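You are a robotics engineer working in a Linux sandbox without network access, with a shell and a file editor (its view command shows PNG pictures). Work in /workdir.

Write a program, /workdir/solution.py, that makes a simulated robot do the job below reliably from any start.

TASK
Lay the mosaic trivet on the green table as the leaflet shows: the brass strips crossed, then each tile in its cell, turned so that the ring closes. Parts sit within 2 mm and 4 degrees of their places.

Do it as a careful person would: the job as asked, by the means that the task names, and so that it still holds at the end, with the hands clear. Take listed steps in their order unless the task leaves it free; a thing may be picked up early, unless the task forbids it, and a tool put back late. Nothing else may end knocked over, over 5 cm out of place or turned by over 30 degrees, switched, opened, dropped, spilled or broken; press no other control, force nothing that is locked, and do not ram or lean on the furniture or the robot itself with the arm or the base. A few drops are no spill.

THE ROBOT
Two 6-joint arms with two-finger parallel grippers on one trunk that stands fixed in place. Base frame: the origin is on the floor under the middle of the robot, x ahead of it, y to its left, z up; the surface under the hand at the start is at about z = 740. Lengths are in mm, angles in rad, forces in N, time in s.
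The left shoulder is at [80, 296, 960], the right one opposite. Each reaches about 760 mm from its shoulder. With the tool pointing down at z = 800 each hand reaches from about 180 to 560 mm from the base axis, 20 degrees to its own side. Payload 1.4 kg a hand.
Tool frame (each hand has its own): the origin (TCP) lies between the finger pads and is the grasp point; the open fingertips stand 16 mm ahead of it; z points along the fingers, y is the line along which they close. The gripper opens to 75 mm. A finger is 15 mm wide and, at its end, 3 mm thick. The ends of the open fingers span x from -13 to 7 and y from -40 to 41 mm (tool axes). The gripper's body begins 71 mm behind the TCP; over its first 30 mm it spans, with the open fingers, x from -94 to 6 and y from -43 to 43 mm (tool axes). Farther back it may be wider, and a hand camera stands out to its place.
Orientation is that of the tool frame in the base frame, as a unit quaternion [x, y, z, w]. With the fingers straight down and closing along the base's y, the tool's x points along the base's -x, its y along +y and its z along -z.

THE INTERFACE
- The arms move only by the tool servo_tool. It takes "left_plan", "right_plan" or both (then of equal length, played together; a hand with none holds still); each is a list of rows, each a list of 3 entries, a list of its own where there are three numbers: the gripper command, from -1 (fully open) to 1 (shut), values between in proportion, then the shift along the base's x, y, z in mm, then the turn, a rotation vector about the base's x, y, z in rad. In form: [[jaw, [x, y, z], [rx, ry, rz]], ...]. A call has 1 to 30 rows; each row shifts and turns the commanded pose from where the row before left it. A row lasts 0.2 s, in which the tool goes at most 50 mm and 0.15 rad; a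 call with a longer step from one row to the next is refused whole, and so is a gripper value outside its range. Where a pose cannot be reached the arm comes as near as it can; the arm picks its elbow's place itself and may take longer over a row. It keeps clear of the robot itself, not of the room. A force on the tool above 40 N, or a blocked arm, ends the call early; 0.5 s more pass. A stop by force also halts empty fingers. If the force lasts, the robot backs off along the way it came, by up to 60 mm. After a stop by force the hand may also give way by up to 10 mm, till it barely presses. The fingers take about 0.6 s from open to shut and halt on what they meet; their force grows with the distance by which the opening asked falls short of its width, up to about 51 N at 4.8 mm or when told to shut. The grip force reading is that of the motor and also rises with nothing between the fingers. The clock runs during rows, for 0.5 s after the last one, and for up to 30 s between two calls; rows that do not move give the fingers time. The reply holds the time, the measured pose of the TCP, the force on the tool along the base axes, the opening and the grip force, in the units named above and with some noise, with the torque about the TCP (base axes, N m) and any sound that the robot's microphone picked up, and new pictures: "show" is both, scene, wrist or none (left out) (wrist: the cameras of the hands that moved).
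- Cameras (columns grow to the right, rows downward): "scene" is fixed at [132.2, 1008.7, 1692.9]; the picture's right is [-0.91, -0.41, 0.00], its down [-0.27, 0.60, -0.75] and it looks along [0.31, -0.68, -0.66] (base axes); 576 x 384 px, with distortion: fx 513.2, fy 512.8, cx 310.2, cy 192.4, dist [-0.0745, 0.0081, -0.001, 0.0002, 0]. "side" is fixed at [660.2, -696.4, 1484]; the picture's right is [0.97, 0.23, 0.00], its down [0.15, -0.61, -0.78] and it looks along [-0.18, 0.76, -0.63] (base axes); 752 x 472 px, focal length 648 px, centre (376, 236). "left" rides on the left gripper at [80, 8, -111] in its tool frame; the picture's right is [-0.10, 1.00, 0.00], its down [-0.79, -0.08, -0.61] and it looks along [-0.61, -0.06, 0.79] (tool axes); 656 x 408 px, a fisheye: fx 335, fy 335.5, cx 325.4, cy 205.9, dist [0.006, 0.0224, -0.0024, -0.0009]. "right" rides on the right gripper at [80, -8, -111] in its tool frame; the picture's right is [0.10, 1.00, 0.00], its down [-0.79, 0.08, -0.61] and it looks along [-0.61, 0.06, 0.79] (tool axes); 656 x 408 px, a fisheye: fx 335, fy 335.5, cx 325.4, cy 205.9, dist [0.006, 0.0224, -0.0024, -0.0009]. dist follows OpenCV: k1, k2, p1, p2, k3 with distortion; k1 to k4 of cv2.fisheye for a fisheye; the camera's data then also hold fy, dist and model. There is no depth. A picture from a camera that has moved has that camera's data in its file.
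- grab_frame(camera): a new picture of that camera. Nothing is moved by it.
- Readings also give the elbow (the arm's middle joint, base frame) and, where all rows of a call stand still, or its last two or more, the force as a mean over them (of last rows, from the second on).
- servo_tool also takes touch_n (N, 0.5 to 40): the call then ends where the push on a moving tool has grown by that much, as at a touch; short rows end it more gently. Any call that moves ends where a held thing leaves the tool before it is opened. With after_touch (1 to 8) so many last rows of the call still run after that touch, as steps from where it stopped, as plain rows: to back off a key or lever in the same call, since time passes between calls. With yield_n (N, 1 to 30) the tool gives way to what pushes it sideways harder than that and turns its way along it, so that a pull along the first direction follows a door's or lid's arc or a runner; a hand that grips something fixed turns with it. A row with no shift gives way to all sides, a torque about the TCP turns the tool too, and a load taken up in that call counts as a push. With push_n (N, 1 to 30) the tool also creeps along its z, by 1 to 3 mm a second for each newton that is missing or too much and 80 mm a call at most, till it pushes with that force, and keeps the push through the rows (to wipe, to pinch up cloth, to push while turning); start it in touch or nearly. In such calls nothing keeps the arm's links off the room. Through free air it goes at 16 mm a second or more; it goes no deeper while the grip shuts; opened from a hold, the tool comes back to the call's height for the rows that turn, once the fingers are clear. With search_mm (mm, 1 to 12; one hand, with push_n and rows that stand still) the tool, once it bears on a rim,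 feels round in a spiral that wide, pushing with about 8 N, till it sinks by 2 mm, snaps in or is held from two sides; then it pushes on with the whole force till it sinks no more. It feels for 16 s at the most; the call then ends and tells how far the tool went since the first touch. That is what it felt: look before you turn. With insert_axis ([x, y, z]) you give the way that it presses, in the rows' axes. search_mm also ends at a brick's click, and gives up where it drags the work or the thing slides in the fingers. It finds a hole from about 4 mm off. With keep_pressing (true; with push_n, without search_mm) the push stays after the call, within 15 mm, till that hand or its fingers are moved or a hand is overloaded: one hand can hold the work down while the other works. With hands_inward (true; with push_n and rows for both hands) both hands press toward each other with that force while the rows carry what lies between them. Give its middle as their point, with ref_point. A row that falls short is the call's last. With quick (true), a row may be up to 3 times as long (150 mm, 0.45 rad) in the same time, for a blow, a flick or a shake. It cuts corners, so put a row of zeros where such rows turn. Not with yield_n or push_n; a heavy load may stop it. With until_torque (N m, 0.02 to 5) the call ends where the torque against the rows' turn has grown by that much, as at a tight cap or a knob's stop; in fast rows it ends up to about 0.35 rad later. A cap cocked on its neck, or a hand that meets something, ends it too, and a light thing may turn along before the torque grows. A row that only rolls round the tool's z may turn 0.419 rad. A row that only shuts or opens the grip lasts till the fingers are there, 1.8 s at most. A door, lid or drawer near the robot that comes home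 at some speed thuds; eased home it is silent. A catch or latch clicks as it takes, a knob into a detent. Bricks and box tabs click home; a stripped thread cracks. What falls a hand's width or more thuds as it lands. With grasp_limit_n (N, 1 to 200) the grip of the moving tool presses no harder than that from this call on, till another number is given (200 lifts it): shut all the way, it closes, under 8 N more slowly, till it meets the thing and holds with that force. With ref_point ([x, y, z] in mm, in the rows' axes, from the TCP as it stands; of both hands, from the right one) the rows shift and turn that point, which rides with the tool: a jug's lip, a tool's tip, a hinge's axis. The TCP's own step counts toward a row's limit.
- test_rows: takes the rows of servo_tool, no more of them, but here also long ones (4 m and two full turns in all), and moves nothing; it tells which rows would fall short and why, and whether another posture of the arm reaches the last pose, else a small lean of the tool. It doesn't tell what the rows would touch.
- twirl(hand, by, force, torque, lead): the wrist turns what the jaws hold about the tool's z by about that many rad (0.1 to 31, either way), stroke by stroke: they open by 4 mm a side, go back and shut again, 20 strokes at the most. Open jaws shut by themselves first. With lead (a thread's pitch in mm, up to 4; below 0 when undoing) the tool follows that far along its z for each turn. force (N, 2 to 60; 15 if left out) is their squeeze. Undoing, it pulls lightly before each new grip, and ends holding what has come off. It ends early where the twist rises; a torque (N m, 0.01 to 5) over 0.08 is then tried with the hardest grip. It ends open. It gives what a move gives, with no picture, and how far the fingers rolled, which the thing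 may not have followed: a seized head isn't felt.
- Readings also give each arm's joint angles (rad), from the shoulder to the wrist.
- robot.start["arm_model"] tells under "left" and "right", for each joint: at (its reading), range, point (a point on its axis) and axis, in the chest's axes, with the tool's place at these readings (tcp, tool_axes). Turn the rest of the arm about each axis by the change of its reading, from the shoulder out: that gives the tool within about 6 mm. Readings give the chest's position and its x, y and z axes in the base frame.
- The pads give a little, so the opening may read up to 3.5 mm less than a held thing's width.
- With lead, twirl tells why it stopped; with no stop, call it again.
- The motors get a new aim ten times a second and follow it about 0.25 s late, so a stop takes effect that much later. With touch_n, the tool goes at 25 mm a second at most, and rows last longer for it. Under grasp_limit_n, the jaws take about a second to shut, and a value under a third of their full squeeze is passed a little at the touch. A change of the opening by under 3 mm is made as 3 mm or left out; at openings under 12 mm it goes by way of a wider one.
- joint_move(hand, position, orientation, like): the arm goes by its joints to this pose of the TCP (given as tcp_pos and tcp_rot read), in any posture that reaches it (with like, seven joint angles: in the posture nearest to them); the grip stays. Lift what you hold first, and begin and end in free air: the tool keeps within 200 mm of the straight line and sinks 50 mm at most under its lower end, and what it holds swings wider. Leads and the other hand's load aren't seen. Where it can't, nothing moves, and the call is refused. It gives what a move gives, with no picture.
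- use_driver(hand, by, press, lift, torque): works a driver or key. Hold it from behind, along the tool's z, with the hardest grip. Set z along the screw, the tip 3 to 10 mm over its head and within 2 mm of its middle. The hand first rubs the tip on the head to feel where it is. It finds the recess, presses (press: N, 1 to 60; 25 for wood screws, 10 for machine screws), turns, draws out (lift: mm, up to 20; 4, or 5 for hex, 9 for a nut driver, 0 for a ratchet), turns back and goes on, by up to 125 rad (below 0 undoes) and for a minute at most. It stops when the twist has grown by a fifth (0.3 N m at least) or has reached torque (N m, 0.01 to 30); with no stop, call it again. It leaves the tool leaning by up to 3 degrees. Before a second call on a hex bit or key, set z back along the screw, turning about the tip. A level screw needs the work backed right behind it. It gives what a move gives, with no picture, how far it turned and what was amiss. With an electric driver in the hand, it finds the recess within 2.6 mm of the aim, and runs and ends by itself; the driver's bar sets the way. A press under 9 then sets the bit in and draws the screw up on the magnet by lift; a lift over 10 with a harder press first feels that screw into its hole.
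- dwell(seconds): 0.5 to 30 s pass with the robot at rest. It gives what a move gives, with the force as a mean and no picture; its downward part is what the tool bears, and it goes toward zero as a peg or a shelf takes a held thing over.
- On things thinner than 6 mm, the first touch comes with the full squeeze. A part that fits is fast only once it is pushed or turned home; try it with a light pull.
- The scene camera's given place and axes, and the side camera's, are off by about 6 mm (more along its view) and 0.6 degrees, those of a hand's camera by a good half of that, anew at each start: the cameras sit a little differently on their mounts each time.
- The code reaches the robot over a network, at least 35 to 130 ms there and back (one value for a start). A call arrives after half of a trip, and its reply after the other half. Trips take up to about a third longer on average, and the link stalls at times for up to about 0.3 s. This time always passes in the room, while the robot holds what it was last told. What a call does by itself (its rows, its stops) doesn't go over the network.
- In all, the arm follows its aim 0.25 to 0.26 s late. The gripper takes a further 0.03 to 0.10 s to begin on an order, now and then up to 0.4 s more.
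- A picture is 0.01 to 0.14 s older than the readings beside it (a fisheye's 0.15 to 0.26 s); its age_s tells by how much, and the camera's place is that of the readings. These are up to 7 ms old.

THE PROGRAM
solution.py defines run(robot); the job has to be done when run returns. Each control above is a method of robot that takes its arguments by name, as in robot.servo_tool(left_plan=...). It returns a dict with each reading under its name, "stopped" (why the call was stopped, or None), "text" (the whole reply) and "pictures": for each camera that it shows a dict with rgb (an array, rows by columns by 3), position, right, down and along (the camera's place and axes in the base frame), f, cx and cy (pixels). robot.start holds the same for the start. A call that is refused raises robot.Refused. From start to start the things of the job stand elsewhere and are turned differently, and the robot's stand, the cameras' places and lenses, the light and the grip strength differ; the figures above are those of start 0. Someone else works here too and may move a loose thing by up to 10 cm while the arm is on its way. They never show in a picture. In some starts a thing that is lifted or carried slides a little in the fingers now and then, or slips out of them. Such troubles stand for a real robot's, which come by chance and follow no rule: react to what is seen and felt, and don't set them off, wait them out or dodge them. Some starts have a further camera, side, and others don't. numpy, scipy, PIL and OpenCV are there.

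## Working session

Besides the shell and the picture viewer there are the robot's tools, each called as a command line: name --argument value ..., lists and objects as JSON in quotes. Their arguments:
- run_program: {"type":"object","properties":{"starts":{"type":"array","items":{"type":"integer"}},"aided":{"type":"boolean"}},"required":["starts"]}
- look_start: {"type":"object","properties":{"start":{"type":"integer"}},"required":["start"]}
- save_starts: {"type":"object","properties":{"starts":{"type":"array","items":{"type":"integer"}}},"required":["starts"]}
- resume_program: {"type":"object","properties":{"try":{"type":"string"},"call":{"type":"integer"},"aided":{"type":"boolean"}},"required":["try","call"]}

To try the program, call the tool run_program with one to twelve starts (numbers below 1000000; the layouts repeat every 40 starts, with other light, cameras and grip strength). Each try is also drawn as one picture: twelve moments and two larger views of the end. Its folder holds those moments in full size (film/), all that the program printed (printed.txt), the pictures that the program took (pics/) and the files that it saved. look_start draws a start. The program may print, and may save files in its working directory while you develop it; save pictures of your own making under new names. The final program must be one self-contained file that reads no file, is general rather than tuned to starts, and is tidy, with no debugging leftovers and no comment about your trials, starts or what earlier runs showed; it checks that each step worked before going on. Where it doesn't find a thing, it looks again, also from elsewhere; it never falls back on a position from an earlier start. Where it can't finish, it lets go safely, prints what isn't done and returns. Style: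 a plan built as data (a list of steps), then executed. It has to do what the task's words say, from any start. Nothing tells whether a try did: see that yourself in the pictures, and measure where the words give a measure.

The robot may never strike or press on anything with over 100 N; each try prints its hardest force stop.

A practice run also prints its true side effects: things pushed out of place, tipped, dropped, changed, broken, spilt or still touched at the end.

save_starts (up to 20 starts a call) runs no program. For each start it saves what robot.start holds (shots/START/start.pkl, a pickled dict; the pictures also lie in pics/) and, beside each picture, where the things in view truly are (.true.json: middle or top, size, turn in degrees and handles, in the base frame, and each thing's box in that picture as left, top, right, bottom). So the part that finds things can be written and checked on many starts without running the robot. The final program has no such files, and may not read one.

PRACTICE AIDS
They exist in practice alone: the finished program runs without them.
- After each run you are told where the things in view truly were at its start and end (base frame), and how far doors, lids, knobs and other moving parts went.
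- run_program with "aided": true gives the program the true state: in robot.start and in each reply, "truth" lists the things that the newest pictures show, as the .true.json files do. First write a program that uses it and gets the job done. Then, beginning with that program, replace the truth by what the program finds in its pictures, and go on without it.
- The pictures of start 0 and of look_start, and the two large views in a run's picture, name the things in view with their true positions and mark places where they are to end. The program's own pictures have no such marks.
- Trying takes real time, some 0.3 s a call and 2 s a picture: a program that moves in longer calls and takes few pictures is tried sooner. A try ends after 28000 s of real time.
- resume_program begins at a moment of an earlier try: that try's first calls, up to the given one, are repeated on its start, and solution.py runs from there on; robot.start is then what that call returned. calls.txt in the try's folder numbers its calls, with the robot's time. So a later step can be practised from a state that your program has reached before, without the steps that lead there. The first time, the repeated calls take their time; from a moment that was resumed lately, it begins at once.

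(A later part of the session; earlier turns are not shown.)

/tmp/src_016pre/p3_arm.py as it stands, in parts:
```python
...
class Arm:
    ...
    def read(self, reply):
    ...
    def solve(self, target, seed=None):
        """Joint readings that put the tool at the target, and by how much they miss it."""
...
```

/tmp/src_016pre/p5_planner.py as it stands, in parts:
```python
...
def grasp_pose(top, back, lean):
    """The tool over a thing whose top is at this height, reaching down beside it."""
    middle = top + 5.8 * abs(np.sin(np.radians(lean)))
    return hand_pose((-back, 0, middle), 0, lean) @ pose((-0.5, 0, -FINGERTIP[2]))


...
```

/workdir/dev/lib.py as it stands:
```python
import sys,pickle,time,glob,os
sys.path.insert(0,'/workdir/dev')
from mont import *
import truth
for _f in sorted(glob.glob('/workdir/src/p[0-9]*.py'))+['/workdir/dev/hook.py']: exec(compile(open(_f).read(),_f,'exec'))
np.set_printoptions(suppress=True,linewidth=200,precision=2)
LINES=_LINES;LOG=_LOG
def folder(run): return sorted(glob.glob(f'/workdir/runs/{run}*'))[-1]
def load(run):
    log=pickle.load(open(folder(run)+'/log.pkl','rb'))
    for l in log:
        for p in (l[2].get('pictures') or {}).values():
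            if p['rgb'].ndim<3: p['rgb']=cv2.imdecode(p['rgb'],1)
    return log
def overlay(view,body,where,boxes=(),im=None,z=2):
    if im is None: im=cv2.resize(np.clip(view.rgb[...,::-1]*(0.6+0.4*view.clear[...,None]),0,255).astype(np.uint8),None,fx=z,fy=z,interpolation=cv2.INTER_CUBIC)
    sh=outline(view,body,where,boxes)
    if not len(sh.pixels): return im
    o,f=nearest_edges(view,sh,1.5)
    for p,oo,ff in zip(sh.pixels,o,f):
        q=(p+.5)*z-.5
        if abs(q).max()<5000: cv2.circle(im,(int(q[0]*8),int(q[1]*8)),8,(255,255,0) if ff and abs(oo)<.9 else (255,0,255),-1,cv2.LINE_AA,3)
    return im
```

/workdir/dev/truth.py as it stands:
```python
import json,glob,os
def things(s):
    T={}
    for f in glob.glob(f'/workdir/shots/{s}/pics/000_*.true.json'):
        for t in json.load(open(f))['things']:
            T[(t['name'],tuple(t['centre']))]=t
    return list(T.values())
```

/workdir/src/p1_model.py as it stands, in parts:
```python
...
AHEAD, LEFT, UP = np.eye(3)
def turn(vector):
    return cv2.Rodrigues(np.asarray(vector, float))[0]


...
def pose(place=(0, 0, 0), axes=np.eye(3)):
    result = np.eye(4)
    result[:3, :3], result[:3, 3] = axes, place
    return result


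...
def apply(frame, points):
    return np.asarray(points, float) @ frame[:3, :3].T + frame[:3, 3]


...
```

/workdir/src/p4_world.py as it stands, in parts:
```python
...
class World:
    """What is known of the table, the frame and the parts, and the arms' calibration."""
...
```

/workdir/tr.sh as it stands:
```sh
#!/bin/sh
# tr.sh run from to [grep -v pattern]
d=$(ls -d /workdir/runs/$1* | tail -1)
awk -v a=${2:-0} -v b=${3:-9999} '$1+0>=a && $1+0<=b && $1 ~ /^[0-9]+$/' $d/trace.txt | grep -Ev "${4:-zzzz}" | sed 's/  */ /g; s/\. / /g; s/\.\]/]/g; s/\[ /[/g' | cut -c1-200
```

```bash
cd /workdir && ./tr.sh 016_start0 418 429 'frame sup'; echo; ./tr.sh 016_start0 450 463 'frame sup'; echo; ./tr.sh 016_start0 477 484 'frame sup';  echo; ./tr.sh 016_start0 498 511 'frame sup|glide'; echo;  ./tr.sh 016_start0 525 549 'frame sup'
```

```text
418 SEAT sup 0.83 vis 0.45 [0.2 -0.6 0.6] [-0.6 -1.7 -0.4] [0.6 0.8 1.6]
418 STEP green tile
418 move green tile left cost 9.5 True lean 42 from [653 256] to [583 58]
422 part sup 0.78 vis 1.00 [1.2 0.6 2.9] [-0.4 -0.3 0.4]
424 glide [-0 -6 5 -4 -8 2] [0.6 -1.3 1.8] [-1 -2 -2 -2 -2 -2]
425 part sup 0.57 vis 0.96 [1.8 1.4 1.6] [0.2 -0.2 -0 ]
425 align [1.2 -3.3 1.2 -0.2]
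426 glide [-2 1 -3 2 -6 -2] [0.4 0.1 -0.1] [-1 1 -5 0 2 -3]
426 align [0.4 -0.2 -0.1 -0.2]
427 width 49.0
429 STOPPED stopped in row 26 (left hand): the arm was blocked; the commanded pose is now the measured one
429 TROUBLE stopped in row 26 (left hand): the arm was blocked; the commanded pose is now the measured one

450 frame 8 [530 110.2 752 ] -0.1965556580684304 [44.8 1.2 -2.6 -7.1]
450 strip? 0.01 0.35 0.31 [624.1 107.2 741.8]
450 strip? 0.00 0.32 0.20 [592.8 114.3 754.7]
450 strip? 0.00 0.29 0.27 [491.2 -583 741.5]
450 strip? 0.00 0.28 0.29 [530.7 -598.7 741.5]
450 strip? 0.00 0.26 0.05 [505.3 192.7 741.4]
450 strips []
450 tiles {'black': [531.0, 109.0, 761.0], 'orange': [586.0, 109.0, 762.0], 'red': [530.0, 165.0, 759.0], 'purple': [477.0, 110.0, 762.0], 'teal': [531.0, 55.0, 764.0], 'green': [361.0, 30.0, 746.0], 
450 errors [array([3., 13., -2., 4., -2., -1., 1., 4., 6]), array([2., 23., -32., 33., 24., 16., -0., 0., 2])]
450 move green tile left cost 5.2 True lean 29 from [361 30] to [584 56]
454 part sup 0.84 vis 1.00 [0.2 0.5 1.1] [-0.6 0.2 -0.6]
456 glide [18 -14 56 -75 6 3] [-5.5 -3.1 -4.5] [-0 0 -0 -0 1 -0]
457 part sup 0.76 vis 1.00 [1.8 1.4 -0.2] [0.6 0.5 0.3]
457 align [-7.9 -1.9 -3.1 -1.2]
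458 glide [10 -7 33 -46 -16 6] [-5 -4.4 -3.8] [-10 8 -32 41 -3 -2]
458 align [-6.7 -1.8 -3.9 -0.4]
459 glide [9 -0 20 -31 -17 9] [-4.8 -4.4 -4 ] [-14 10 -43 50 3 -4]
459 align [-6.6 -1.8 -4.1 -0.2]
460 glide [8 -2 22 -34 -19 7] [-4.5 -4.4 -3.9] [-16 11 -48 50 7 -7]
460 align [-6.3 -1.9 -4 -0.2]
461 glide [7 3 13 -23 -19 8] [-4.3 -4.2 -4.1] [-18 11 -50 50 11 -8]
461 align [-6 -1.8 -4.2 -0.1]
462 glide [1 5 12 -32 -9 4] [-0 -3 -3.9] [-19 11 -50 50 14 -9]
462 align [-1.5 -2.8 -4 0.1]
463 glide [2 3 15 -41 4 6] [2.3 -2.6 -3.3] [-19 10 -50 50 16 -10]
463 TROUBLE the hand doesn't get to its place

477 frame 6 [530.3 109.4 752 ] -0.23479055152189673 [22.4 -1.7 -3.8 -12.9]
477 strip? 0.00 0.44 0.19 [619 53.7 745.3]
477 strip? 0.00 0.28 0.12 [498 178.4 744.7]
477 strip? 0.00 0.26 0.21 [595.6 93.5 743.2]
477 strip? 0.00 0.26 0.27 [485.7 -604.3 746.6]
477 strip? 0.02 0.26 0.56 [833.4 91.2 745.2]
477 strip? 0.00 0.26 0.21 [526.9 -583.4 741.8]
477 strip? 0.00 0.25 0.23 [610.5 -574.2 741.1]
477 strips []
477 tiles {'black': [531.0, 109.0, 761.0], 'orange': [586.0, 109.0, 762.0], 'red': [530.0, 165.0, 759.0], 'purple': [477.0, 110.0, 762.0], 'teal': [531.0, 55.0, 764.0], 'green': [360.0, 31.0, 746.0], 
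477 errors [array([3., 11., -1., 4., -2., -0., 2., 4., 5]), array([3., 23., -32., 33., 25., 16., 0., 0., 2])]
477 move green tile right cost 7.4 True lean 42 from [360 31] to [584 55]
481 part sup 0.79 vis 1.00 [4.5 6.3 4 ] [0.1 -0.4 -0.4]
483 glide [5 0 -5 0 2 1] [-0.3 2.7 1.2] [-0 -0 -3 -4 -4 -3]
484 part sup 0.42 vis 0.97 [-0.2 -0.8 -0.4] [1.2 0.2 1.1]
484 TROUBLE the green tile isn't where it was

498 frame 9 [529.5 109.3 751.8] -0.13318610269306472 [45.7 2.1 -1.7 -19.1]
498 strip? 0.51 0.39 1.00 [620.4 111 745.6]
498 strip? 0.00 0.28 0.26 [523.2 -594.9 748.1]
498 strip? 0.00 0.27 0.13 [584 97.1 743.2]
498 strip? 0.00 0.27 0.17 [582.6 109.1 753.7]
498 strips []
498 tiles {'black': [531.0, 109.0, 761.0], 'orange': [586.0, 109.0, 762.0], 'red': [530.0, 165.0, 759.0], 'purple': [477.0, 110.0, 762.0], 'teal': [531.0, 55.0, 764.0], 'green': [361.0, 30.0, 747.0], 
498 errors [array([3., 11., -0., 4., -3., -0., 2., 4., 5]), array([3., 20., -28., 32., 24., 16., 0., 0., 2])]
498 move green tile left cost 7.5 True lean 50 from [361 30] to [583 55]
502 part sup 0.86 vis 1.00 [-0.3 0.8 3.3] [0.4 -0.7 -0.3]
505 part sup 0.57 vis 0.93 [-1.4 0.2 -0.3] [0.2 0.2 -0.1]
505 align [6.2 1.2 -5.2 -0.3]
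506 align [3.2 0 -5.3 -0.5]
507 align [-0.4 -0.4 -5.3 -0 ]
508 align [-2 -0.7 -5.4 -0 ]
509 align [-1.8 -0.4 -4.8 0.3]
510 align [-1.6 0.2 -4.4 0.2]
511 TROUBLE the hand doesn't get to its place
511 STEP blue tile

525 frame 8 [529.9 110.9 751.9] -0.11557957461442718 [45.2 3.2 -2 -9.6]
525 strip? 0.00 0.36 0.04 [615 59.8 754 ]
525 strip? 0.00 0.30 0.13 [584 105.1 752.4]
525 strip? 0.00 0.30 0.23 [491.8 -559.8 752.3]
525 strip? 0.00 0.29 0.33 [528.1 -577.7 750.6]
525 strip? 0.00 0.26 0.03 [515.1 211.4 741.1]
525 strips []
525 tiles {'black': [531.0, 109.0, 761.0], 'orange': [586.0, 109.0, 762.0], 'red': [530.0, 165.0, 759.0], 'purple': [477.0, 110.0, 762.0], 'teal': [531.0, 55.0, 764.0], 'green': [362.0, 31.0, 745.0], 
525 errors [array([2., 11., -1., 4., -3., 0., 2., 4., 5]), array([4., 19., -29., 32., 25., 16., 1., 0., 1])]
525 move blue tile left cost 7.7 True lean 50 from [421 -198] to [584 165]
529 part sup 0.85 vis 1.00 [-0.2 3.6 4.7] [0.2 -0.8 0 ]
531 glide [2 11 -9 14 -18 3] [-4.8 -0.3 -4.4] [-1 -24 -2 24 17 -7]
532 part sup 0.80 vis 0.86 [-0 -0.9 0.6] [-0.1 0.3 0.7]
532 align [-0.5 -6.4 -3.9 -1.4]
533 glide [1 13 -12 9 -5 8] [-1.6 -0.3 -4.4] [-1 -30 2 16 27 -9]
533 align [-0 -1.8 -4.5 0.1]
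534 glide [0 3 4 -6 -4 4] [-1.4 0.1 -2.2] [-2 -34 7 13 29 -12]
534 align [-0.3 -1.4 -2.2 -0 ]
535 width 49.0
538 held sup 0.83 vis 0.70 [1.4 0.1 0.3] [-0.3 -0.7 -0.7]
539 glide [32 2 49 69 -75 24] [-30.1 -24.6 -2 ] [-1 -18 3 7 15 -6]
540 align [26 -33.5 -5.9 -0.8]
541 glide [11 -32 102 1 -33 13] [-18.6 -9.3 -4.6] [-19 -19 -25 -31 50 -20]
541 align [9.8 -20.5 -6.7 -0.1]
542 glide [8 -17 61 8 -8 29] [-14.2 -4.7 -5 ] [-23 -7 -50 -32 50 -25]
542 align [4.4 -16.1 -6.8 0.5]
543 glide [5 -27 89 -6 -17 19] [-14.4 -4.1 -5.6] [-25 -3 -50 -34 50 -32]
543 align [4.1 -16.2 -7.3 0.4]
544 glide [3 -17 70 1 -19 18] [-13.3 -3.7 -5.7] [-26 3 -50 -33 50 -36]
544 align [3.8 -15 -7.5 0.5]
545 glide [1 -26 88 -10 -20 10] [-12.9 -2.9 -5.8] [-26 6 -50 -33 50 -39]
545 align [3 -14.3 -7.4 0.3]
546 glide [1 -15 67 4 -19 7] [-12.9 -2.7 -6.1] [-26 10 -50 -31 50 -41]
546 TROUBLE the hand doesn't get to its place
549 STOPPED stopped in row 6 (left hand): the force on the tool passed its limit at 46 N (the readings are from after the stop); the commanded pose is now the mea
549 TROUBLE stopped in row 6 (left hand): the force on the tool passed its limit at 46 N (the readings are from after the stop); the commanded pose is now the measured one
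```

```bash
cd /workdir/dev && cat > t12.py <<'E'
from lib import *
log=load(sys.argv[1]);W=World(log[0][2])
E={'left':np.r_[np.array([3,11,-1,4,-3,0])/1000,2,4,5],'right':np.r_[np.array([3,22,-30,33,24,16])/1000,0,0,2]}
for a in sys.argv[2:]:
    h={'l':'left','r':'right'}[a[0]];n=int(a[1:]);arm=W.arms[h];arm.errors=E[h];arm.read(log[n][2]);T=arm.tool
    P=apply(T,[(0,0,0),(92,22,-104),(92,-22,-104),(35,0,-167),(0,0,-167)])
    print(a,'lean %.0f yaw %.0f'%(np.degrees(np.arcsin(-T[2,0])),np.degrees(np.arctan2(-T[1,0],-T[0,0]))),P.round().astype(int).tolist(),'elbow',np.round(log[n][2][h+'_elbow']),'F',np.round(log[n][2][h+'_wrist_force']),arm.joints.round(2))
E
python t12.py 016_start0 l54 r112 r113 r134 l170 l429 l461 l510 l539 l545 l547 l548 l549; ls ../runs/016_start0/film | head -20; sed -n '428,431p;546,551p' ../runs/016_start0/calls.txt | cut -c1-220
```

```text
l54 lean 30 yaw 1 [[494, -58, 767], [362, -39, 810], [363, -83, 810], [380, -62, 893], [410, -61, 911]] elbow [ 249.  122. 1071.] F [-2.  1.  3.] [0.75 1.14 0.95 0.65 1.94 0.7 ]
r112 lean 53 yaw -2 [[511, 140, 779], [373, 164, 768], [372, 120, 767], [357, 142, 851], [378, 141, 879]] elbow [ 227.  -89. 1047.] F [-1.  1.  3.] [0.9  1.23 0.88 0.32 2.23 0.66]
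r113 lean 51 yaw -3 [[513, 140, 778], [374, 166, 772], [373, 122, 771], [361, 143, 855], [383, 142, 883]] elbow [ 230.  -88. 1039.] F [-0.  2.  3.] [0.9  1.27 0.79 0.41 2.21 0.69]
r134 lean 51 yaw -5 [[529, 144, 782], [392, 173, 776], [389, 129, 774], [377, 149, 859], [399, 147, 886]] elbow [ 238.  -85. 1010.] F [-1. -2.  0.] [0.88 1.38 0.55 0.53 2.21 0.7 ]
l170 lean 50 yaw 3 [[510, -142, 766], [371, -124, 763], [372, -168, 764], [360, -145, 847], [383, -144, 874]] elbow [ 232.   82. 1019.] F [ 2. -3.  4.] [0.9  1.35 0.67 0.5  2.23 0.73]
l429 lean 28 yaw -66 [[556, 161, 789], [553, 296, 828], [512, 285, 839], [558, 278, 914], [571, 250, 930]] elbow [ 336.  253. 1007.] F [-1.  1.  3.] [ 0.17  1.39  0.35  1.38  1.01 -1.06]
l461 lean 27 yaw 30 [[352, 25, 760], [228, -18, 811], [249, -56, 812], [257, -24, 893], [284, -9, 909]] elbow [ 184.  159. 1164.] F [-2. -1.  6.] [0.85 0.69 1.83 0.48 2.03 1.34]
l510 lean 48 yaw -60 [[353, 41, 760], [304, 173, 760], [266, 151, 761], [281, 171, 845], [293, 151, 871]] elbow [ 186.  209. 1186.] F [-0.  0.  0.] [ 0.63  0.54  2.45 -0.66  1.25 -0.29]
l539 lean 55 yaw -70 [[552, 155, 785], [569, 292, 759], [527, 292, 770], [568, 314, 844], [575, 295, 873]] elbow [341. 283. 995.] F [2. 0. 9.] [ 0.06  1.44  0.43  1.41  0.57 -1.47]
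l545 lean 53 yaw -77 [[569, 177, 781], [586, 315, 764], [542, 314, 770], [577, 333, 849], [582, 313, 877]] elbow [ 340.  292. 1003.] F [ 2.  1. 10.] [ 0.03  1.41  0.47  1.33  0.62 -1.48]
l547 lean 53 yaw -74 [[559, 177, 783], [576, 315, 764], [533, 315, 773], [570, 334, 850], [576, 313, 878]] elbow [ 339.  292. 1009.] F [ 0. -1.  5.] [ 0.03  1.39  0.51  1.36  0.61 -1.49]
l548 lean 54 yaw -84 [[305, 105, 761], [326, 243, 745], [282, 243, 748], [310, 262, 829], [312, 241, 858]] elbow [ 197.  252. 1193.] F [-4.  9. 24.] [ 0.33  0.49  2.5  -0.25  0.68 -1.01]
l549 lean 57 yaw -84 [[310, 98, 762], [331, 236, 739], [287, 236, 742], [314, 258, 823], [316, 239, 852]] elbow [ 203.  251. 1189.] F [0. 0. 2.] [ 0.33  0.52  2.49 -0.3   0.64 -0.99]
00_0s.png
01_62s.png
02_102s.png
03_156s.png
04_239s.png
05_343s.png
06_559s.png
07_770s.png
08_1005s.png
09_1175s.png
10_1385s.png
11_1561s.png
428 1107.6 s servo_tool
429 1113.3 s servo_tool
430 1115.3 s servo_tool
431 1116.3 s servo_tool
546 1436.2 s servo_tool
547 1438.0 s servo_tool
548 1441.6 s servo_tool
549 1443.3 s servo_tool
550 1445.3 s servo_tool
551 1448.0 s servo_tool
```

```bash
cd /workdir/dev && cat > t13.py <<'E'
from lib import *
log=pickle.load(open(folder(sys.argv[1])+'/log.pkl','rb'))
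for a in sys.argv[2:]:
    t=log[int(a)][2]['text'];print(a,[l[:260] for l in t.split('\n') if not any(k in l for k in('_tcp_','_force','_torque','_width','_joint','_elbow','chest','time:'))])
E
python t13.py 016_start0 54 112 170 429 456 461 510 539 545; python - <<'E'
import pickle,glob,re,collections
for f in sorted(glob.glob('/workdir/runs/016_*/log.pkl')):
    log=pickle.load(open(f,'rb'));c=collections.defaultdict(list)
    for i,l in enumerate(log):
        for line in l[2].get('text','').split('\n'):
            if not any(k in line for k in('_tcp_','_force','_torque','_width','_joint','_elbow','chest','time:')):
                c[re.sub(r'[-\d.]+','#',line)[:150]].append(i)
    print(f)
    for k,v in c.items(): print('  ',len(v),k,v[:12] if len(v)<40 else '')
E
```

```text
54 ["left joints allow a turn about the tool's z of: [2.793, -1.222]"]
112 ["right joints allow a turn about the tool's z of: [1.396, -2.793]"]
170 ["left joints allow a turn about the tool's z of: [0.349, -1.222]"]
429 ["left joints allow a turn about the tool's z of: [0.873, 0.0]", 'stops so far: 1', 'stopped in row 26 (left hand): the arm was blocked; the commanded pose is now the measured one']
456 ["left joints allow a turn about the tool's z of: [3.491, -0.698]", 'stops so far: 1']
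461 ["left joints allow a turn about the tool's z of: [3.491, -0.698]", 'stops so far: 1']
510 ["left joints allow a turn about the tool's z of: [1.745, -2.443]", 'stops so far: 1']
539 ["left joints allow a turn about the tool's z of: [0.524, 0.0]", 'stops so far: 1']
545 ["left joints allow a turn about the tool's z of: [0.524, 0.0]", 'stops so far: 1']
/workdir/runs/016_start0/log.pkl
   434 left joints allow a turn about the tool's z of: [#, #] 
   268 right joints allow a turn about the tool's z of: [#, #] 
   232 left_mean force: [#, #, #] 
   232 right_mean force: [#, #, #] 
   120 stops so far: # 
   1 stopped in row # (left hand): the arm was blocked; the commanded pose is now the measured one [429]
   1 left hand out of reach, approached as far as the arm can: row # (row #: joint # at its end (# is at the shoulder); short by # mm and # rad) [537]
   46 stops so far: #, the hardest at # N 
   1 stopped in row # (left hand): the force on the tool passed its limit at # N (the readings are from after the stop); the commanded pose is now the meas [549]
/workdir/runs/016_start1/log.pkl
   230 left joints allow a turn about the tool's z of: [#, #] 
   232 right joints allow a turn about the tool's z of: [#, #] 
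   171 left_mean force: [#, #, #] 
   171 right_mean force: [#, #, #] 
/workdir/runs/016_start2/log.pkl
   196 left joints allow a turn about the tool's z of: [#, #] 
   205 right joints allow a turn about the tool's z of: [#, #] 
   153 left_mean force: [#, #, #] 
   153 right_mean force: [#, #, #] 
   1 stopped in row # (left hand): the held thing left the tool; the commanded pose is now the measured one [289]
/workdir/runs/016_start3/log.pkl
   297 left joints allow a turn about the tool's z of: [#, #] 
   122 right joints allow a turn about the tool's z of: [#, #] 
   160 left_mean force: [#, #, #] 
   160 right_mean force: [#, #, #] 
```

```bash
cd /workdir && for s in 1 2 3; do grep -B4 "TROUBLE" runs/016_start$s/trace.txt | grep -v glide | sed 's/  */ /g' | cut -c1-150; echo; done; for s in 1 2 3; do grep " move " runs/016_start$s/trace.txt | awk '{printf "%s %s %s %s/%s; ", $3, substr($5,1,1), $7, substr($8,1,1), $10}'; echo; done
```

```text
 84 SEAT sup 0.84 vis 0.91 [-1.8 2.7 3.6] [-0. 0.2 0.2] [1.8 3.1 3.8]
 87 frame sup 0.96 vis 0.76 chi 0.6
 87 SEAT sup 0.90 vis 0.87 [ 0.8 0.5 -0.3] [-0. -0.4 0.1] [0.8 0.6 0.9]
 87 STEP upper strip on the right
 87 TROUBLE no strip stands the right way up
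--
260 SEAT sup 0.62 vis 0.84 [ 1. -0.6 -0.8] [-1.1 0. -2.2] [2. 1.7 1.3]
260 STEP brown tile
260 move brown tile left cost 5.5 False lean 35 from [665. 275.] to [305. 60.]
263 part sup 0.00 vis 0.00 [0. 0. 0.] [0. 0. 0.]
263 TROUBLE the brown tile isn't where it was
--
277 move brown tile left cost 26.3 False lean 49 from [739. 328.] to [305. 60.]
280 part sup 0.79 vis 0.94 [6.9 3.7 5.5] [ 0.4 -1.1 1.9]
283 part sup 0.49 vis 0.96 [-1.9 0.2 0.4] [ 0.1 0. -0.7]
283 TROUBLE the brown tile isn't where it was

287 part sup 0.75 vis 0.99 [-1.3 0.3 0.4] [ 0.2 -0.8 0.4]
287 align [ 0.6 1.1 1.2 -0.4]
288 width 48.8
289 STOPPED stopped in row 6 (left hand): the held thing left the tool; the commanded pose is now the measured one
289 TROUBLE stopped in row 6 (left hand): the held thing left the tool; the commanded pose is now the measured one

253 move yellow tile right cost 12.7 False lean 49 from [663. -12.] to [305. 180.]
257 part sup 0.88 vis 1.00 [-10.4 -0.6 -15.4] [-0.2 2.9 0.4]
260 part sup 0.18 vis 0.28 [-0. 2.2 -1.1] [ 0.1 -0.3 -2.5]
260 TROUBLE the yellow tile isn't where it was

brass l 0.2 T/20; brass r 3.5 T/20; brass r 3.4 T/20; brass r 2.2 T/20; black l 3.5 T/20; purple l 6.7 F/41; purple r 3.5 T/19; teal l 5.2 F/42; teal l 3.8 T/21; red r 7.4 T/34; orange l 3.8 T/20; brown l 5.5 F/35; brown l 26.3 F/49; brown l 28.7 F/49; brown r 4.8 T/19; yellow r 5.9 F/35; yellow l 5.0 T/20; green l 6.2 T/42; blue r 6.2 T/35; 
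brass r 3.4 T/20; brass l 0.2 T/20; brass r 5.5 T/20; brass r 4.9 T/20; black l 4.9 T/42; purple l 5.6 T/28; teal l 18.2 T/49; red r 4.2 T/34; orange l 4.0 T/28; brown l 5.2 F/20; brown r 5.0 T/20; yellow r 6.0 T/42; green l 6.0 T/42; green l 5.2 F/20; green r 5.0 T/20; blue r 6.6 F/41; blue l 5.2 T/28; 
brass l 0.4 T/10; brass l 0.6 T/10; brass l 2.9 T/10; brass r 5.6 F/2; brass l 0.1 T/10; black l 3.9 T/35; purple l 4.3 T/0; teal l 4.8 T/20; red r 5.3 T/42; orange l 5.6 T/35; brown l 4.9 T/9; yellow r 12.7 F/49; yellow l 14.5 F/49; yellow l 5.5 T/-1; green l 6.0 F/20; green r 5.9 T/29; blue r 5.9 F/41; blue l 4.8 T/19; 
```

```bash
cd /workdir && python dev/pics2.py 016s1:283 016s3:257,260 016s0:484,46,162 z=0.8 c=3; ./tr.sh 016_start3 260 300 'frame sup|strip\?|errors|glide' | cut -c1-170 | head -30
```

```text
260 part sup 0.18 vis 0.28 [-0 2.2 -1.1] [0.1 -0.3 -2.5]
260 TROUBLE the yellow tile isn't where it was
276 frame 9 [478.5 56.6 752.1] -0.27167816091624464 [72.3 -0.6 -2 0.3]
276 strips []
276 tiles {'black': [480.0, 55.0, 763.0], 'orange': [533.0, 59.0, 762.0], 'red': [480.0, 113.0, 764.0], 'purple': [425.0, 55.0, 765.0], 'teal': [481.0, -0.0, 764.0], 'gre
276 move yellow tile left cost 14.5 False lean 49 from [662 -13] to [270 60]
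280 part sup 0.93 vis 1.00 [3 2 1.5] [-0.4 0.3 0.6]
283 part sup 0.65 vis 1.00 [-1.5 -1.5 0.6] [-0 -0.4 0.4]
283 align [3.2 -1.4 4 -0.6]
284 align [1.7 0.5 4.5 0.1]
285 align [0.2 0.8 0.8 -0.3]
286 width 48.7
292 move yellow tile left cost 5.5 True lean -1 from [265 64] to [425 111]
294 part sup 0.93 vis 1.00 [-0.2 0.7 -0.4] [-2 -1.3 -0.9]
297 part sup 0.82 vis 1.00 [-0 -0.2 -0.7] [1.2 1.1 0.2]
297 align [0.3 1.8 4.3 -0.1]
298 align [-0.1 1.1 -0.1 -0.1]
299 width 49.0
```

View /workdir/view/a.png

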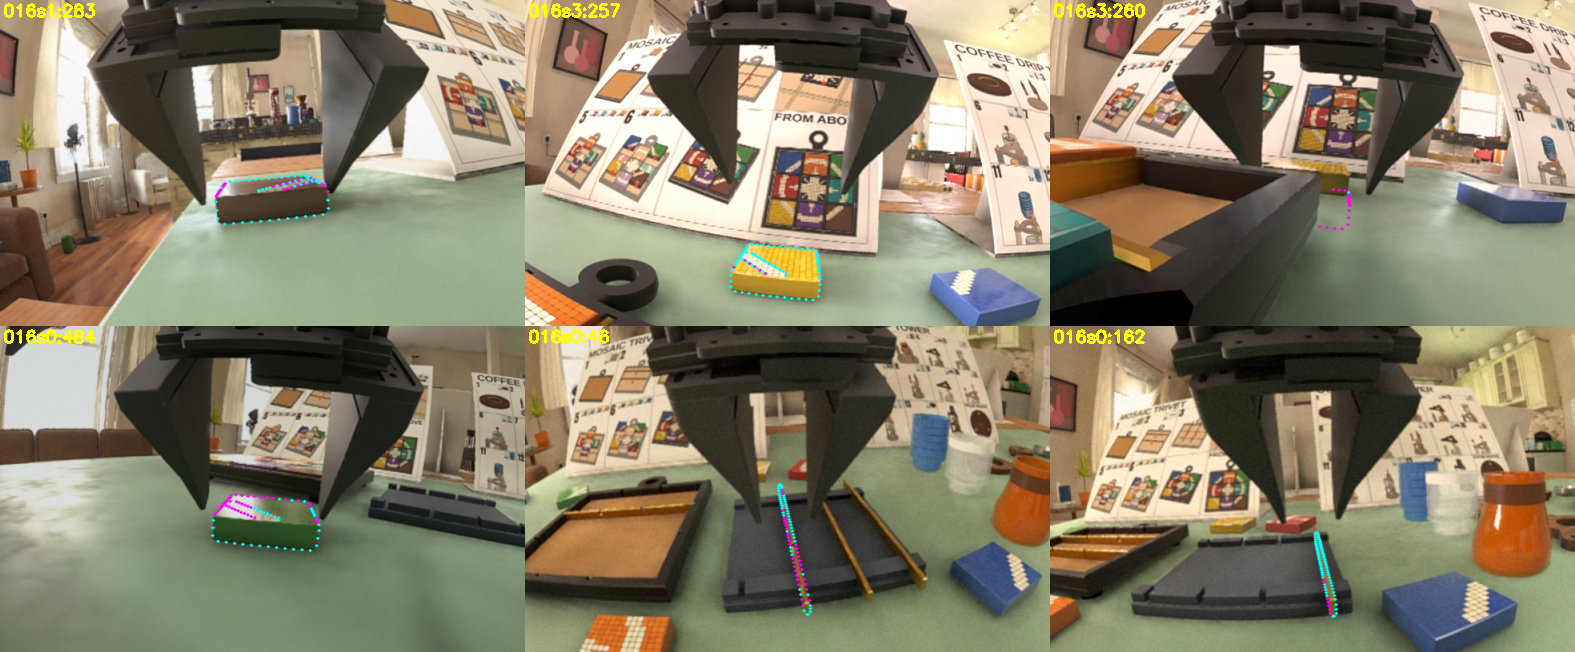

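```bash
cd /workdir && ./tr.sh 016_start1 0 103 'frame sup|glide|align|held|part sup|went|width|errors|tiles' | cut -c1-140; for s in 0 1 2 3; do grep "SEAT" runs/016_start$s/trace.txt | awk '{printf "%s/%s/", $4,$6; n=split($0,a,"["); gsub(/[\]]/,"",a[n]); split(a[n],b," "); m=b[1]; if(b[2]+0>m+0)m=b[2]; if(b[3]+0>m+0)m=b[3]; printf "%s ", m}'; echo; done; for s in 0 1 2 3; do grep -c "went" runs/016_start$s/trace.txt; done
```

```text
 0 STEP lower strip near the handle
 12 frame 9 [479.7 7.8 751.8] 0.07230195963537225 [82.2 -3.6 -2.7 -5.8]
 12 strip? 0.76 0.99 0.84 [475.4 -253.2 749.7]
 12 strip? 1.18 0.98 0.98 [390.5 -109.1 748.7]
 12 strip? 0.76 0.83 0.89 [477.5 -214.9 747.1]
 12 strip? 0.71 0.78 0.89 [476.2 -175.3 752.7]
 12 strip? 0.00 0.41 0.19 [463.4 176.8 741.6]
 12 strip? 0.00 0.27 0.22 [576 -248.2 744.8]
 12 strip? 0.00 0.26 0.20 [451.5 85.6 753.9]
 12 strip? 0.00 0.24 0.32 [827.6 90.2 743.6]
 12 strip? 0.00 0.23 0.25 [756 -134.6 755.4]
 12 strips [[391.0, -109.0, 749.0], [477.0, -215.0, 747.0], [475.0, -253.0, 750.0], [476.0, -175.0, 753.0]]
 15 side sup 0.89 vis 1.00 notch 1.65 [390.4 -114 748.4] [-0.6 -1.3]
 15 move brass strip left cost 0.2 True lean 20 from [390 -114] to [507 8]
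 36 SEAT sup 0.80 vis 0.93 [-0.4 0.3 1.2] [0.5 -0 0.1] [0.4 0.5 1.9]
 36 STEP lower strip far from the handle
 39 side sup 0.82 vis 1.00 notch 1.88 [474.1 -169.9 753 ] [1 1.5]
 39 move brass strip right cost 3.5 True lean 20 from [474 -170] to [453 8]
 60 SEAT sup 0.87 vis 0.93 [-0.7 -0.5 1.5] [-0 -0 -0] [0.5 0.7 1.5]
 60 STEP upper strip on the left
 62 side sup 0.82 vis 1.00 notch 1.44 [477.8 -204.1 745.6] [0.4 57.2]
 64 side sup 0.86 vis 1.00 notch -1.39 [476.1 -245.6 753 ] [-0.2 0.7]
 64 move brass strip right cost 3.4 True lean 20 from [476 -246] to [480 36]
 84 SEAT sup 0.84 vis 0.91 [-1.8 2.7 3.6] [-0 0.2 0.2] [1.8 3.1 3.8]
 87 SEAT sup 0.90 vis 0.87 [0.8 0.5 -0.3] [-0 -0.4 0.1] [0.8 0.6 0.9]
 87 STEP upper strip on the right
 87 TROUBLE no strip stands the right way up
 99 frame 8 [480.2 8.3 751.4] 0.16994916405837887 [86.8 -6.2 -2.8 -3.7]
 99 strip? 0.83 0.90 0.89 [478.9 -206.2 744.8]
 99 strip? 0.00 0.41 0.17 [462.4 170.4 752.9]
 99 strip? 0.00 0.25 0.24 [450.4 83.5 753.1]
 99 strips [[479.0, -206.0, 745.0]]
102 side sup 0.86 vis 1.00 notch -1.71 [475.3 -207.5 753.4] [0.7 0.5]
102 move brass strip right cost 2.2 True lean 20 from [475 -208] to [480 -19]
0.94/0.89/1.4 0.92/0.90/1.2 0.83/0.89/1.5 0.87/0.89/0.6 0.71/0.86/0.6 0.91/0.84/0.5 1.00/0.84/1.2 0.70/0.82/5.1 0.89/0.84/1.2 0.68/0.84/1.3 0.88/0.80/1.1 0.83/0.45/1.6 0.98/0.80/1.5 
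0.80/0.93/1.9 0.87/0.93/1.5 0.84/0.91/3.8 0.90/0.87/0.9 0.93/0.90/0.7 0.74/0.86/1. 0.95/0.84/0.5 0.93/0.84/0.6 0.50/0.59/1.9 0.91/0.71/1. 0.62/0.84/2. 0.93/0.80/1.2 0.66/0.80/3. 0.63/0.88/9.5 0.69/0.86/1.9 0.94/0.80/0.9 0.98/0.80/0.4 
0.95/0.93/1.6 0.75/0.89/0.9 0.99/0.89/0.5 0.97/0.88/0.5 0.75/0.86/1.1 0.95/0.84/1.1 0.90/0.81/1. 0.88/0.84/1.4 0.65/0.84/1.2 0.94/0.80/1. 0.60/0.65/1.2 1.00/0.80/1. 0.94/0.80/0.9 
0.89/0.89/1.4 0.94/0.85/1.3 0.86/0.90/0.5 0.92/0.89/0.5 0.74/0.86/1. 0.91/0.84/0.3 0.98/0.84/0.8 0.78/0.46/1.4 0.86/0.84/0.7 0.91/0.80/1.1 0.72/0.80/4.4 0.63/1.00/5.3 0.61/1.08/9.6 0.69/0.81/1.4 0.98/0.80/0.8 0.97/0.80/1.4 
32
28
29
30
```

```bash
cd /workdir/dev && cat > t14.py <<'E'
from lib import *
W=pickle.load(open('/tmp/w0.pkl','rb')) if 0 else World(load('009_start0')[0][2])
arm=W.arms['left'];print(arm.pivots.round(),arm.limits.round(2))
for J3 in (0.35,0.5,0.7):
  out=[]
  for lean in (20,28,35,42,46,49,52):
    r=520
    while True:
        T=pose((80+r,296,746.5))@grasp_pose(0,0,lean);ok=True
        for h in (0,30):
            j,m=arm.solve(pose(UP*h)@T);ok&=m<1 and j[2]>J3+.001
        if not ok:break
        r+=2
    out.append((lean,r,round(apply(T,(92,22,-104))[2]-740)))
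  print(J3,out)
import json
for n in range(30):
    try: th=truth.things(n)
    except Exception as e: continue
    if not th: continue
    if n==0: print(type(th), (th[0] if isinstance(th,list) else list(th.items())[0]))
    break
E
python t14.py; cat truth.py
```

```text
[[  60.  300.  919.]
 [  79.  297.  960.]
 [ 101.  292. 1223.]
 [ 349.  247. 1202.]
 [ 388.  240. 1129.]
 [ 349.  247. 1093.]] [[-2.58 -1.54  0.03 -1.54  0.03 -2.06]
 [ 3.02  2.06  3.05  1.54  3.11  2.06]]
0.35 [(20, 556, 90), (28, 592, 72), (35, 624, 56), (42, 654, 38), (46, 668, 28), (49, 680, 21), (52, 690, 13)]
0.5 [(20, 554, 90), (28, 590, 72), (35, 620, 56), (42, 650, 38), (46, 666, 28), (49, 676, 21), (52, 686, 13)]
0.7 [(20, 544, 90), (28, 580, 72), (35, 610, 56), (42, 640, 38), (46, 656, 28), (49, 668, 21), (52, 678, 13)]
<class 'list'> {'name': 'brass strip', 'centre': [508.0, -23.0, 753.0], 'size': [167.0, 3.0, 10.0], 'yaw': 1.0, 'tilt': 0, 'foot_top_z': [748.0, 758.0], 'box': [132, 191, 170, 257]}
import json,glob,os
def things(s):
    T={}
    for f in glob.glob(f'/workdir/shots/{s}/pics/000_*.true.json'):
        for t in json.load(open(f))['things']:
            T[(t['name'],tuple(t['centre']))]=t
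    return list(T.values())
```

```bash
cd /workdir/dev && cat > t15.py <<'E'
from lib import *
log=pickle.load(open(folder('016_start0')+'/log.pkl','rb'));st=load('009_start0')[0][2]
arm=World({**log[0][2],'pictures':st['pictures']}).arms['left']
print([l for l in log[537][2]['text'].split('\n') if 'reach' in l])
for n in (429,):
    arm.read(log[n-1][2]);T=arm.reading.copy();j=arm.joints
    for i,r in enumerate(log[n][1]['left_plan']):
        T=pose(T[:3,3]+r[1],turn(r[2])@T[:3,:3]);j,m=arm.solve(T,j)
        if i>14: print(i+1,T[:3,3].round(),j.round(2),round(m))
    arm.read(log[n][2]);print(arm.reading[:3,3],arm.joints,log[n][2]['left_joint angles'])
    for k in (430,431,432,433):
        arm.read(log[k][2]);print(k,arm.reading[:3,3],arm.joints,np.sum([r[1] for r in log[k][1]['left_plan']],0))
E
python t15.py
```

```text
['left hand out of reach, approached as far as the arm can: row 20 (row 20: joint 4 at its end (1 is at the shoulder); short by 12.0 mm and 0.017 rad)']
16 [511. 167. 734.] [ 0.24  1.41  0.53  1.29  1.34 -0.4 ] 0
17 [490. 168. 718.] [ 0.25  1.46  0.51  1.34  1.32 -0.44] 0
18 [470. 169. 703.] [ 0.25  1.53  0.47  1.41  1.3  -0.48] 0
19 [450. 170. 687.] [ 0.26  1.62  0.4   1.49  1.28 -0.52] 0
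20 [447. 159. 683.] [ 0.26  1.6   0.45  1.46  1.2  -0.62] 0
21 [444. 148. 679.] [ 0.27  1.62  0.44  1.47  1.12 -0.74] 0
22 [441. 137. 674.] [ 0.27  1.61  0.48  1.43  1.04 -0.84] 0
23 [438. 126. 669.] [ 0.27  1.63  0.47  1.44  0.96 -0.96] 0
24 [429. 116. 656.] [ 0.28  1.65  0.52  1.41  0.88 -1.06] 0
25 [420. 107. 642.] [ 0.28  1.71  0.48  1.43  0.8  -1.17] 0
26 [441. 101. 662.] [ 0.28  1.6   0.58  1.34  0.8  -1.18] 0
27 [461.  95. 682.] [ 0.28  1.52  0.63  1.28  0.81 -1.18] 0
28 [482.  90. 702.] [ 0.28  1.45  0.66  1.23  0.81 -1.18] 0
29 [502.  84. 723.] [ 0.28  1.4   0.66  1.18  0.81 -1.18] 0
30 [523.  79. 743.] [ 0.28  1.36  0.65  1.14  0.81 -1.18] 0
[557.4 158.8 789. ] [ 0.17  1.39  0.35  1.38  1.01 -1.06] [0.168, 1.391, 0.0, 0.353, 1.381, 1.007, -1.061]
430 [549.9 160.6 787.6] [ 0.15  1.39  0.37  1.4   0.97 -1.07] [-42.07   7.47 -10.54]Traceback (most recent call last):
  File "/workdir/dev/t15.py", line 12, in <module>
    arm.read(log[k][2]);print(k,arm.reading[:3,3],arm.joints,np.sum([r[1] for r in log[k][1]['left_plan']],0))
                                                                                   ~~~~~~~~~^^^^^^^^^^^^^
KeyError: 'left_plan'
```

```bash
cd /workdir/dev && cat > t15.py <<'E'
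from lib import *
log=pickle.load(open(folder(sys.argv[1])+'/log.pkl','rb'));h=sys.argv[2]
P=np.array(log[0][2][h+'_tcp_pos']);Q=Rotation.from_quat(log[0][2][h+'_tcp_rot'])
a,b=int(sys.argv[3]),int(sys.argv[4])
for n,(name,k,r) in enumerate(log[1:],1):
    for row in k.get(h+'_plan',[]): P=P+row[1];Q=Rotation.from_rotvec(row[2])*Q
    M=np.array(r[h+'_tcp_pos']);MQ=Rotation.from_quat(r[h+'_tcp_rot'])
    if r['stopped'] and h in r['stopped']: P,Q=M,MQ
    if a<=n<=b and h+'_plan' in k: print(n,len(k[h+'_plan']),'cmd',P.round(),'meas-cmd',(M-P).round(1),np.degrees((MQ*Q.inv()).as_rotvec()).round(1),r[h+'_wrist_force'],r[h+'_width'])
E
python t15.py 016_start0 left 420 458
```

```text
421 12 cmd [647. 248. 802.] meas-cmd [-2.1 -1.5  4.5] [-0.6  0.2 -0.4] [-1.6, 0.0, 0.9] 63.8
422 1 cmd [647. 248. 802.] meas-cmd [-2.1 -1.5  4.6] [-0.6  0.2 -0.4] [-1.7, 0.4, 0.6] 63.8
423 2 cmd [646. 249. 787.] meas-cmd [ 3.  -1.7 11. ] [-0.7 -0.7 -0.5] [0.2, -0.2, 0.6] 63.8
424 17 cmd [646. 249. 766.] meas-cmd [-0.8 -1.2 -0. ] [-0.4 -0.  -0.2] [-0.5, -0.4, 0.2] 63.8
425 1 cmd [646. 249. 766.] meas-cmd [-0.8 -1.2 -0. ] [-0.4 -0.  -0.2] [-0.7, 0.2, 0.9] 63.8
426 13 cmd [644. 250. 766.] meas-cmd [-0.7 -0.6 -0.9] [-0.3  0.2 -0.2] [-1.0, 0.4, 0.2] 63.8
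427 1 cmd [644. 250. 766.] meas-cmd [-0.1 -0.8 -0.9] [-0.2 -0.  -0.3] [-0.9, -0.2, -0.6] 49.0
428 6 cmd [648. 249. 805.] meas-cmd [ -6.8  -0.3 -16.4] [-0.   1.8 -0.2] [-0.4, 0.6, -1.3] 49.0
429 30 cmd [557. 159. 789.] meas-cmd [0. 0. 0.] [0. 0. 0.] [-0.9, 1.1, 2.7] 49.0
430 7 cmd [515. 166. 778.] meas-cmd [34.6 -5.7  9.1] [-3.7 -8.7  0.7] [3.0, 0.5, 5.4] 49.0
432 12 cmd [337.  64. 777.] meas-cmd [ -3.6  -5.3 -10.6] [-1.5  1.5 -0.7] [-0.6, 0.8, 2.8] 49.0
433 12 cmd [337.  64. 755.] meas-cmd [ 11.5 -18.6  10.5] [-5.4 -2.9 -1.1] [-1.5, 2.0, 9.9] 49.0
434 3 cmd [349.  46. 765.] meas-cmd [  4.9 -10.8   1.2] [-3.4 -1.6 -1. ] [-1.9, 1.4, 8.4] 49.0
435 1 cmd [349.  46. 765.] meas-cmd [-0.8 -6.1 -6.8] [-2.2  0.3 -0.8] [0.8, 0.4, 1.6] 63.8
436 5 cmd [350.  39. 793.] meas-cmd [ -4.4  -0.7 -17.9] [-0.6  1.3 -0.3] [0.0, 0.1, -1.6] 63.8
437 1 cmd [350.  39. 793.] meas-cmd [ -4.9  -1.1 -17.8] [-0.8  1.3 -0.5] [0.6, 0.8, 0.2] 75.0
439 18 cmd [255. 303. 916.] meas-cmd [ -7.2  -6.1 -14.8] [-2.2 -1.   1. ] [-0.5, -0.3, -0.1] 75.0
440 1 cmd [255. 303. 916.] meas-cmd [ -7.1  -6.1 -14.8] [-2.2 -1.   1. ] [-1.6, -0.6, 0.2] 75.0
441 10 cmd [415. 313. 918.] meas-cmd [ -7.2  -3.7 -13.5] [-2.1 -1.2  0.5] [-1.3, -0.6, -0.6] 75.0
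442 1 cmd [415. 313. 918.] meas-cmd [ -6.9  -3.9 -13.4] [-2.1 -1.2  0.5] [-1.2, 0.7, -1.4] 75.0
443 8 cmd [535. 263. 900.] meas-cmd [-8.8 -2.4 -9.7] [-2.9 -0.7  0.7] [-1.8, -0.4, 0.1] 75.0
444 1 cmd [535. 263. 900.] meas-cmd [-8.7 -2.4 -9.6] [-2.9 -0.7  0.7] [-1.6, 0.2, 0.3] 75.0
445 12 cmd [516.  52. 901.] meas-cmd [ -5.5  -3.3 -12.1] [-2.7 -0.2 -0.2] [-1.7, 1.2, 0.5] 75.0
446 1 cmd [516.  52. 901.] meas-cmd [ -5.5  -3.3 -12.1] [-2.7 -0.2 -0.2] [-0.9, 1.9, -0.1] 75.0
447 8 cmd [395.  32. 909.] meas-cmd [ -4.7  -2.1 -19.3] [-1.3 -0.4  0.6] [1.2, -1.2, 0.8] 75.0
448 1 cmd [395.  32. 909.] meas-cmd [ -4.7  -2.  -19.2] [-1.3 -0.4  0.6] [0.4, -1.4, -0.2] 75.0
449 10 cmd [245.  52. 908.] meas-cmd [ -4.   -0.2 -17.1] [-1.4 -0.   1.7] [0.9, -0.4, 0.0] 75.0
450 1 cmd [245.  52. 908.] meas-cmd [ -4.1  -0.2 -17.1] [-1.4 -0.   1.7] [1.6, -0.5, 0.4] 75.0
451 1 cmd [245.  52. 908.] meas-cmd [ -5.1   0.1 -17.1] [-1.3 -0.   1.5] [0.7, -0.6, 0.2] 63.8
453 10 cmd [356.  22. 802.] meas-cmd [-5.2 -4.1 -9.7] [-2.6 -1.3 -0.2] [-0.3, -0.1, 1.2] 63.8
454 1 cmd [356.  22. 802.] meas-cmd [-5.2 -4.1 -9.7] [-2.6 -1.3 -0.2] [-0.7, 1.6, 0.9] 63.8
455 2 cmd [356.  22. 786.] meas-cmd [-2.9 -6.5 -7.9] [-2.6 -1.8  0.2] [-1.0, -0.2, 1.6] 63.8
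456 15 cmd [356.  22. 765.] meas-cmd [-5.7 -3.2 -4.7] [-1.2 -1.5 -0.7] [-1.8, 0.8, 5.3] 64.1
457 1 cmd [356.  22. 765.] meas-cmd [-5.7 -3.2 -4.7] [-1.2 -1.5 -0.7] [-1.9, 0.5, 5.6] 64.1
458 14 cmd [360.  26. 766.] meas-cmd [-8.2 -6.5 -6.8] [-2.2 -1.  -0.8] [-1.5, -1.2, 4.9] 63.8
```

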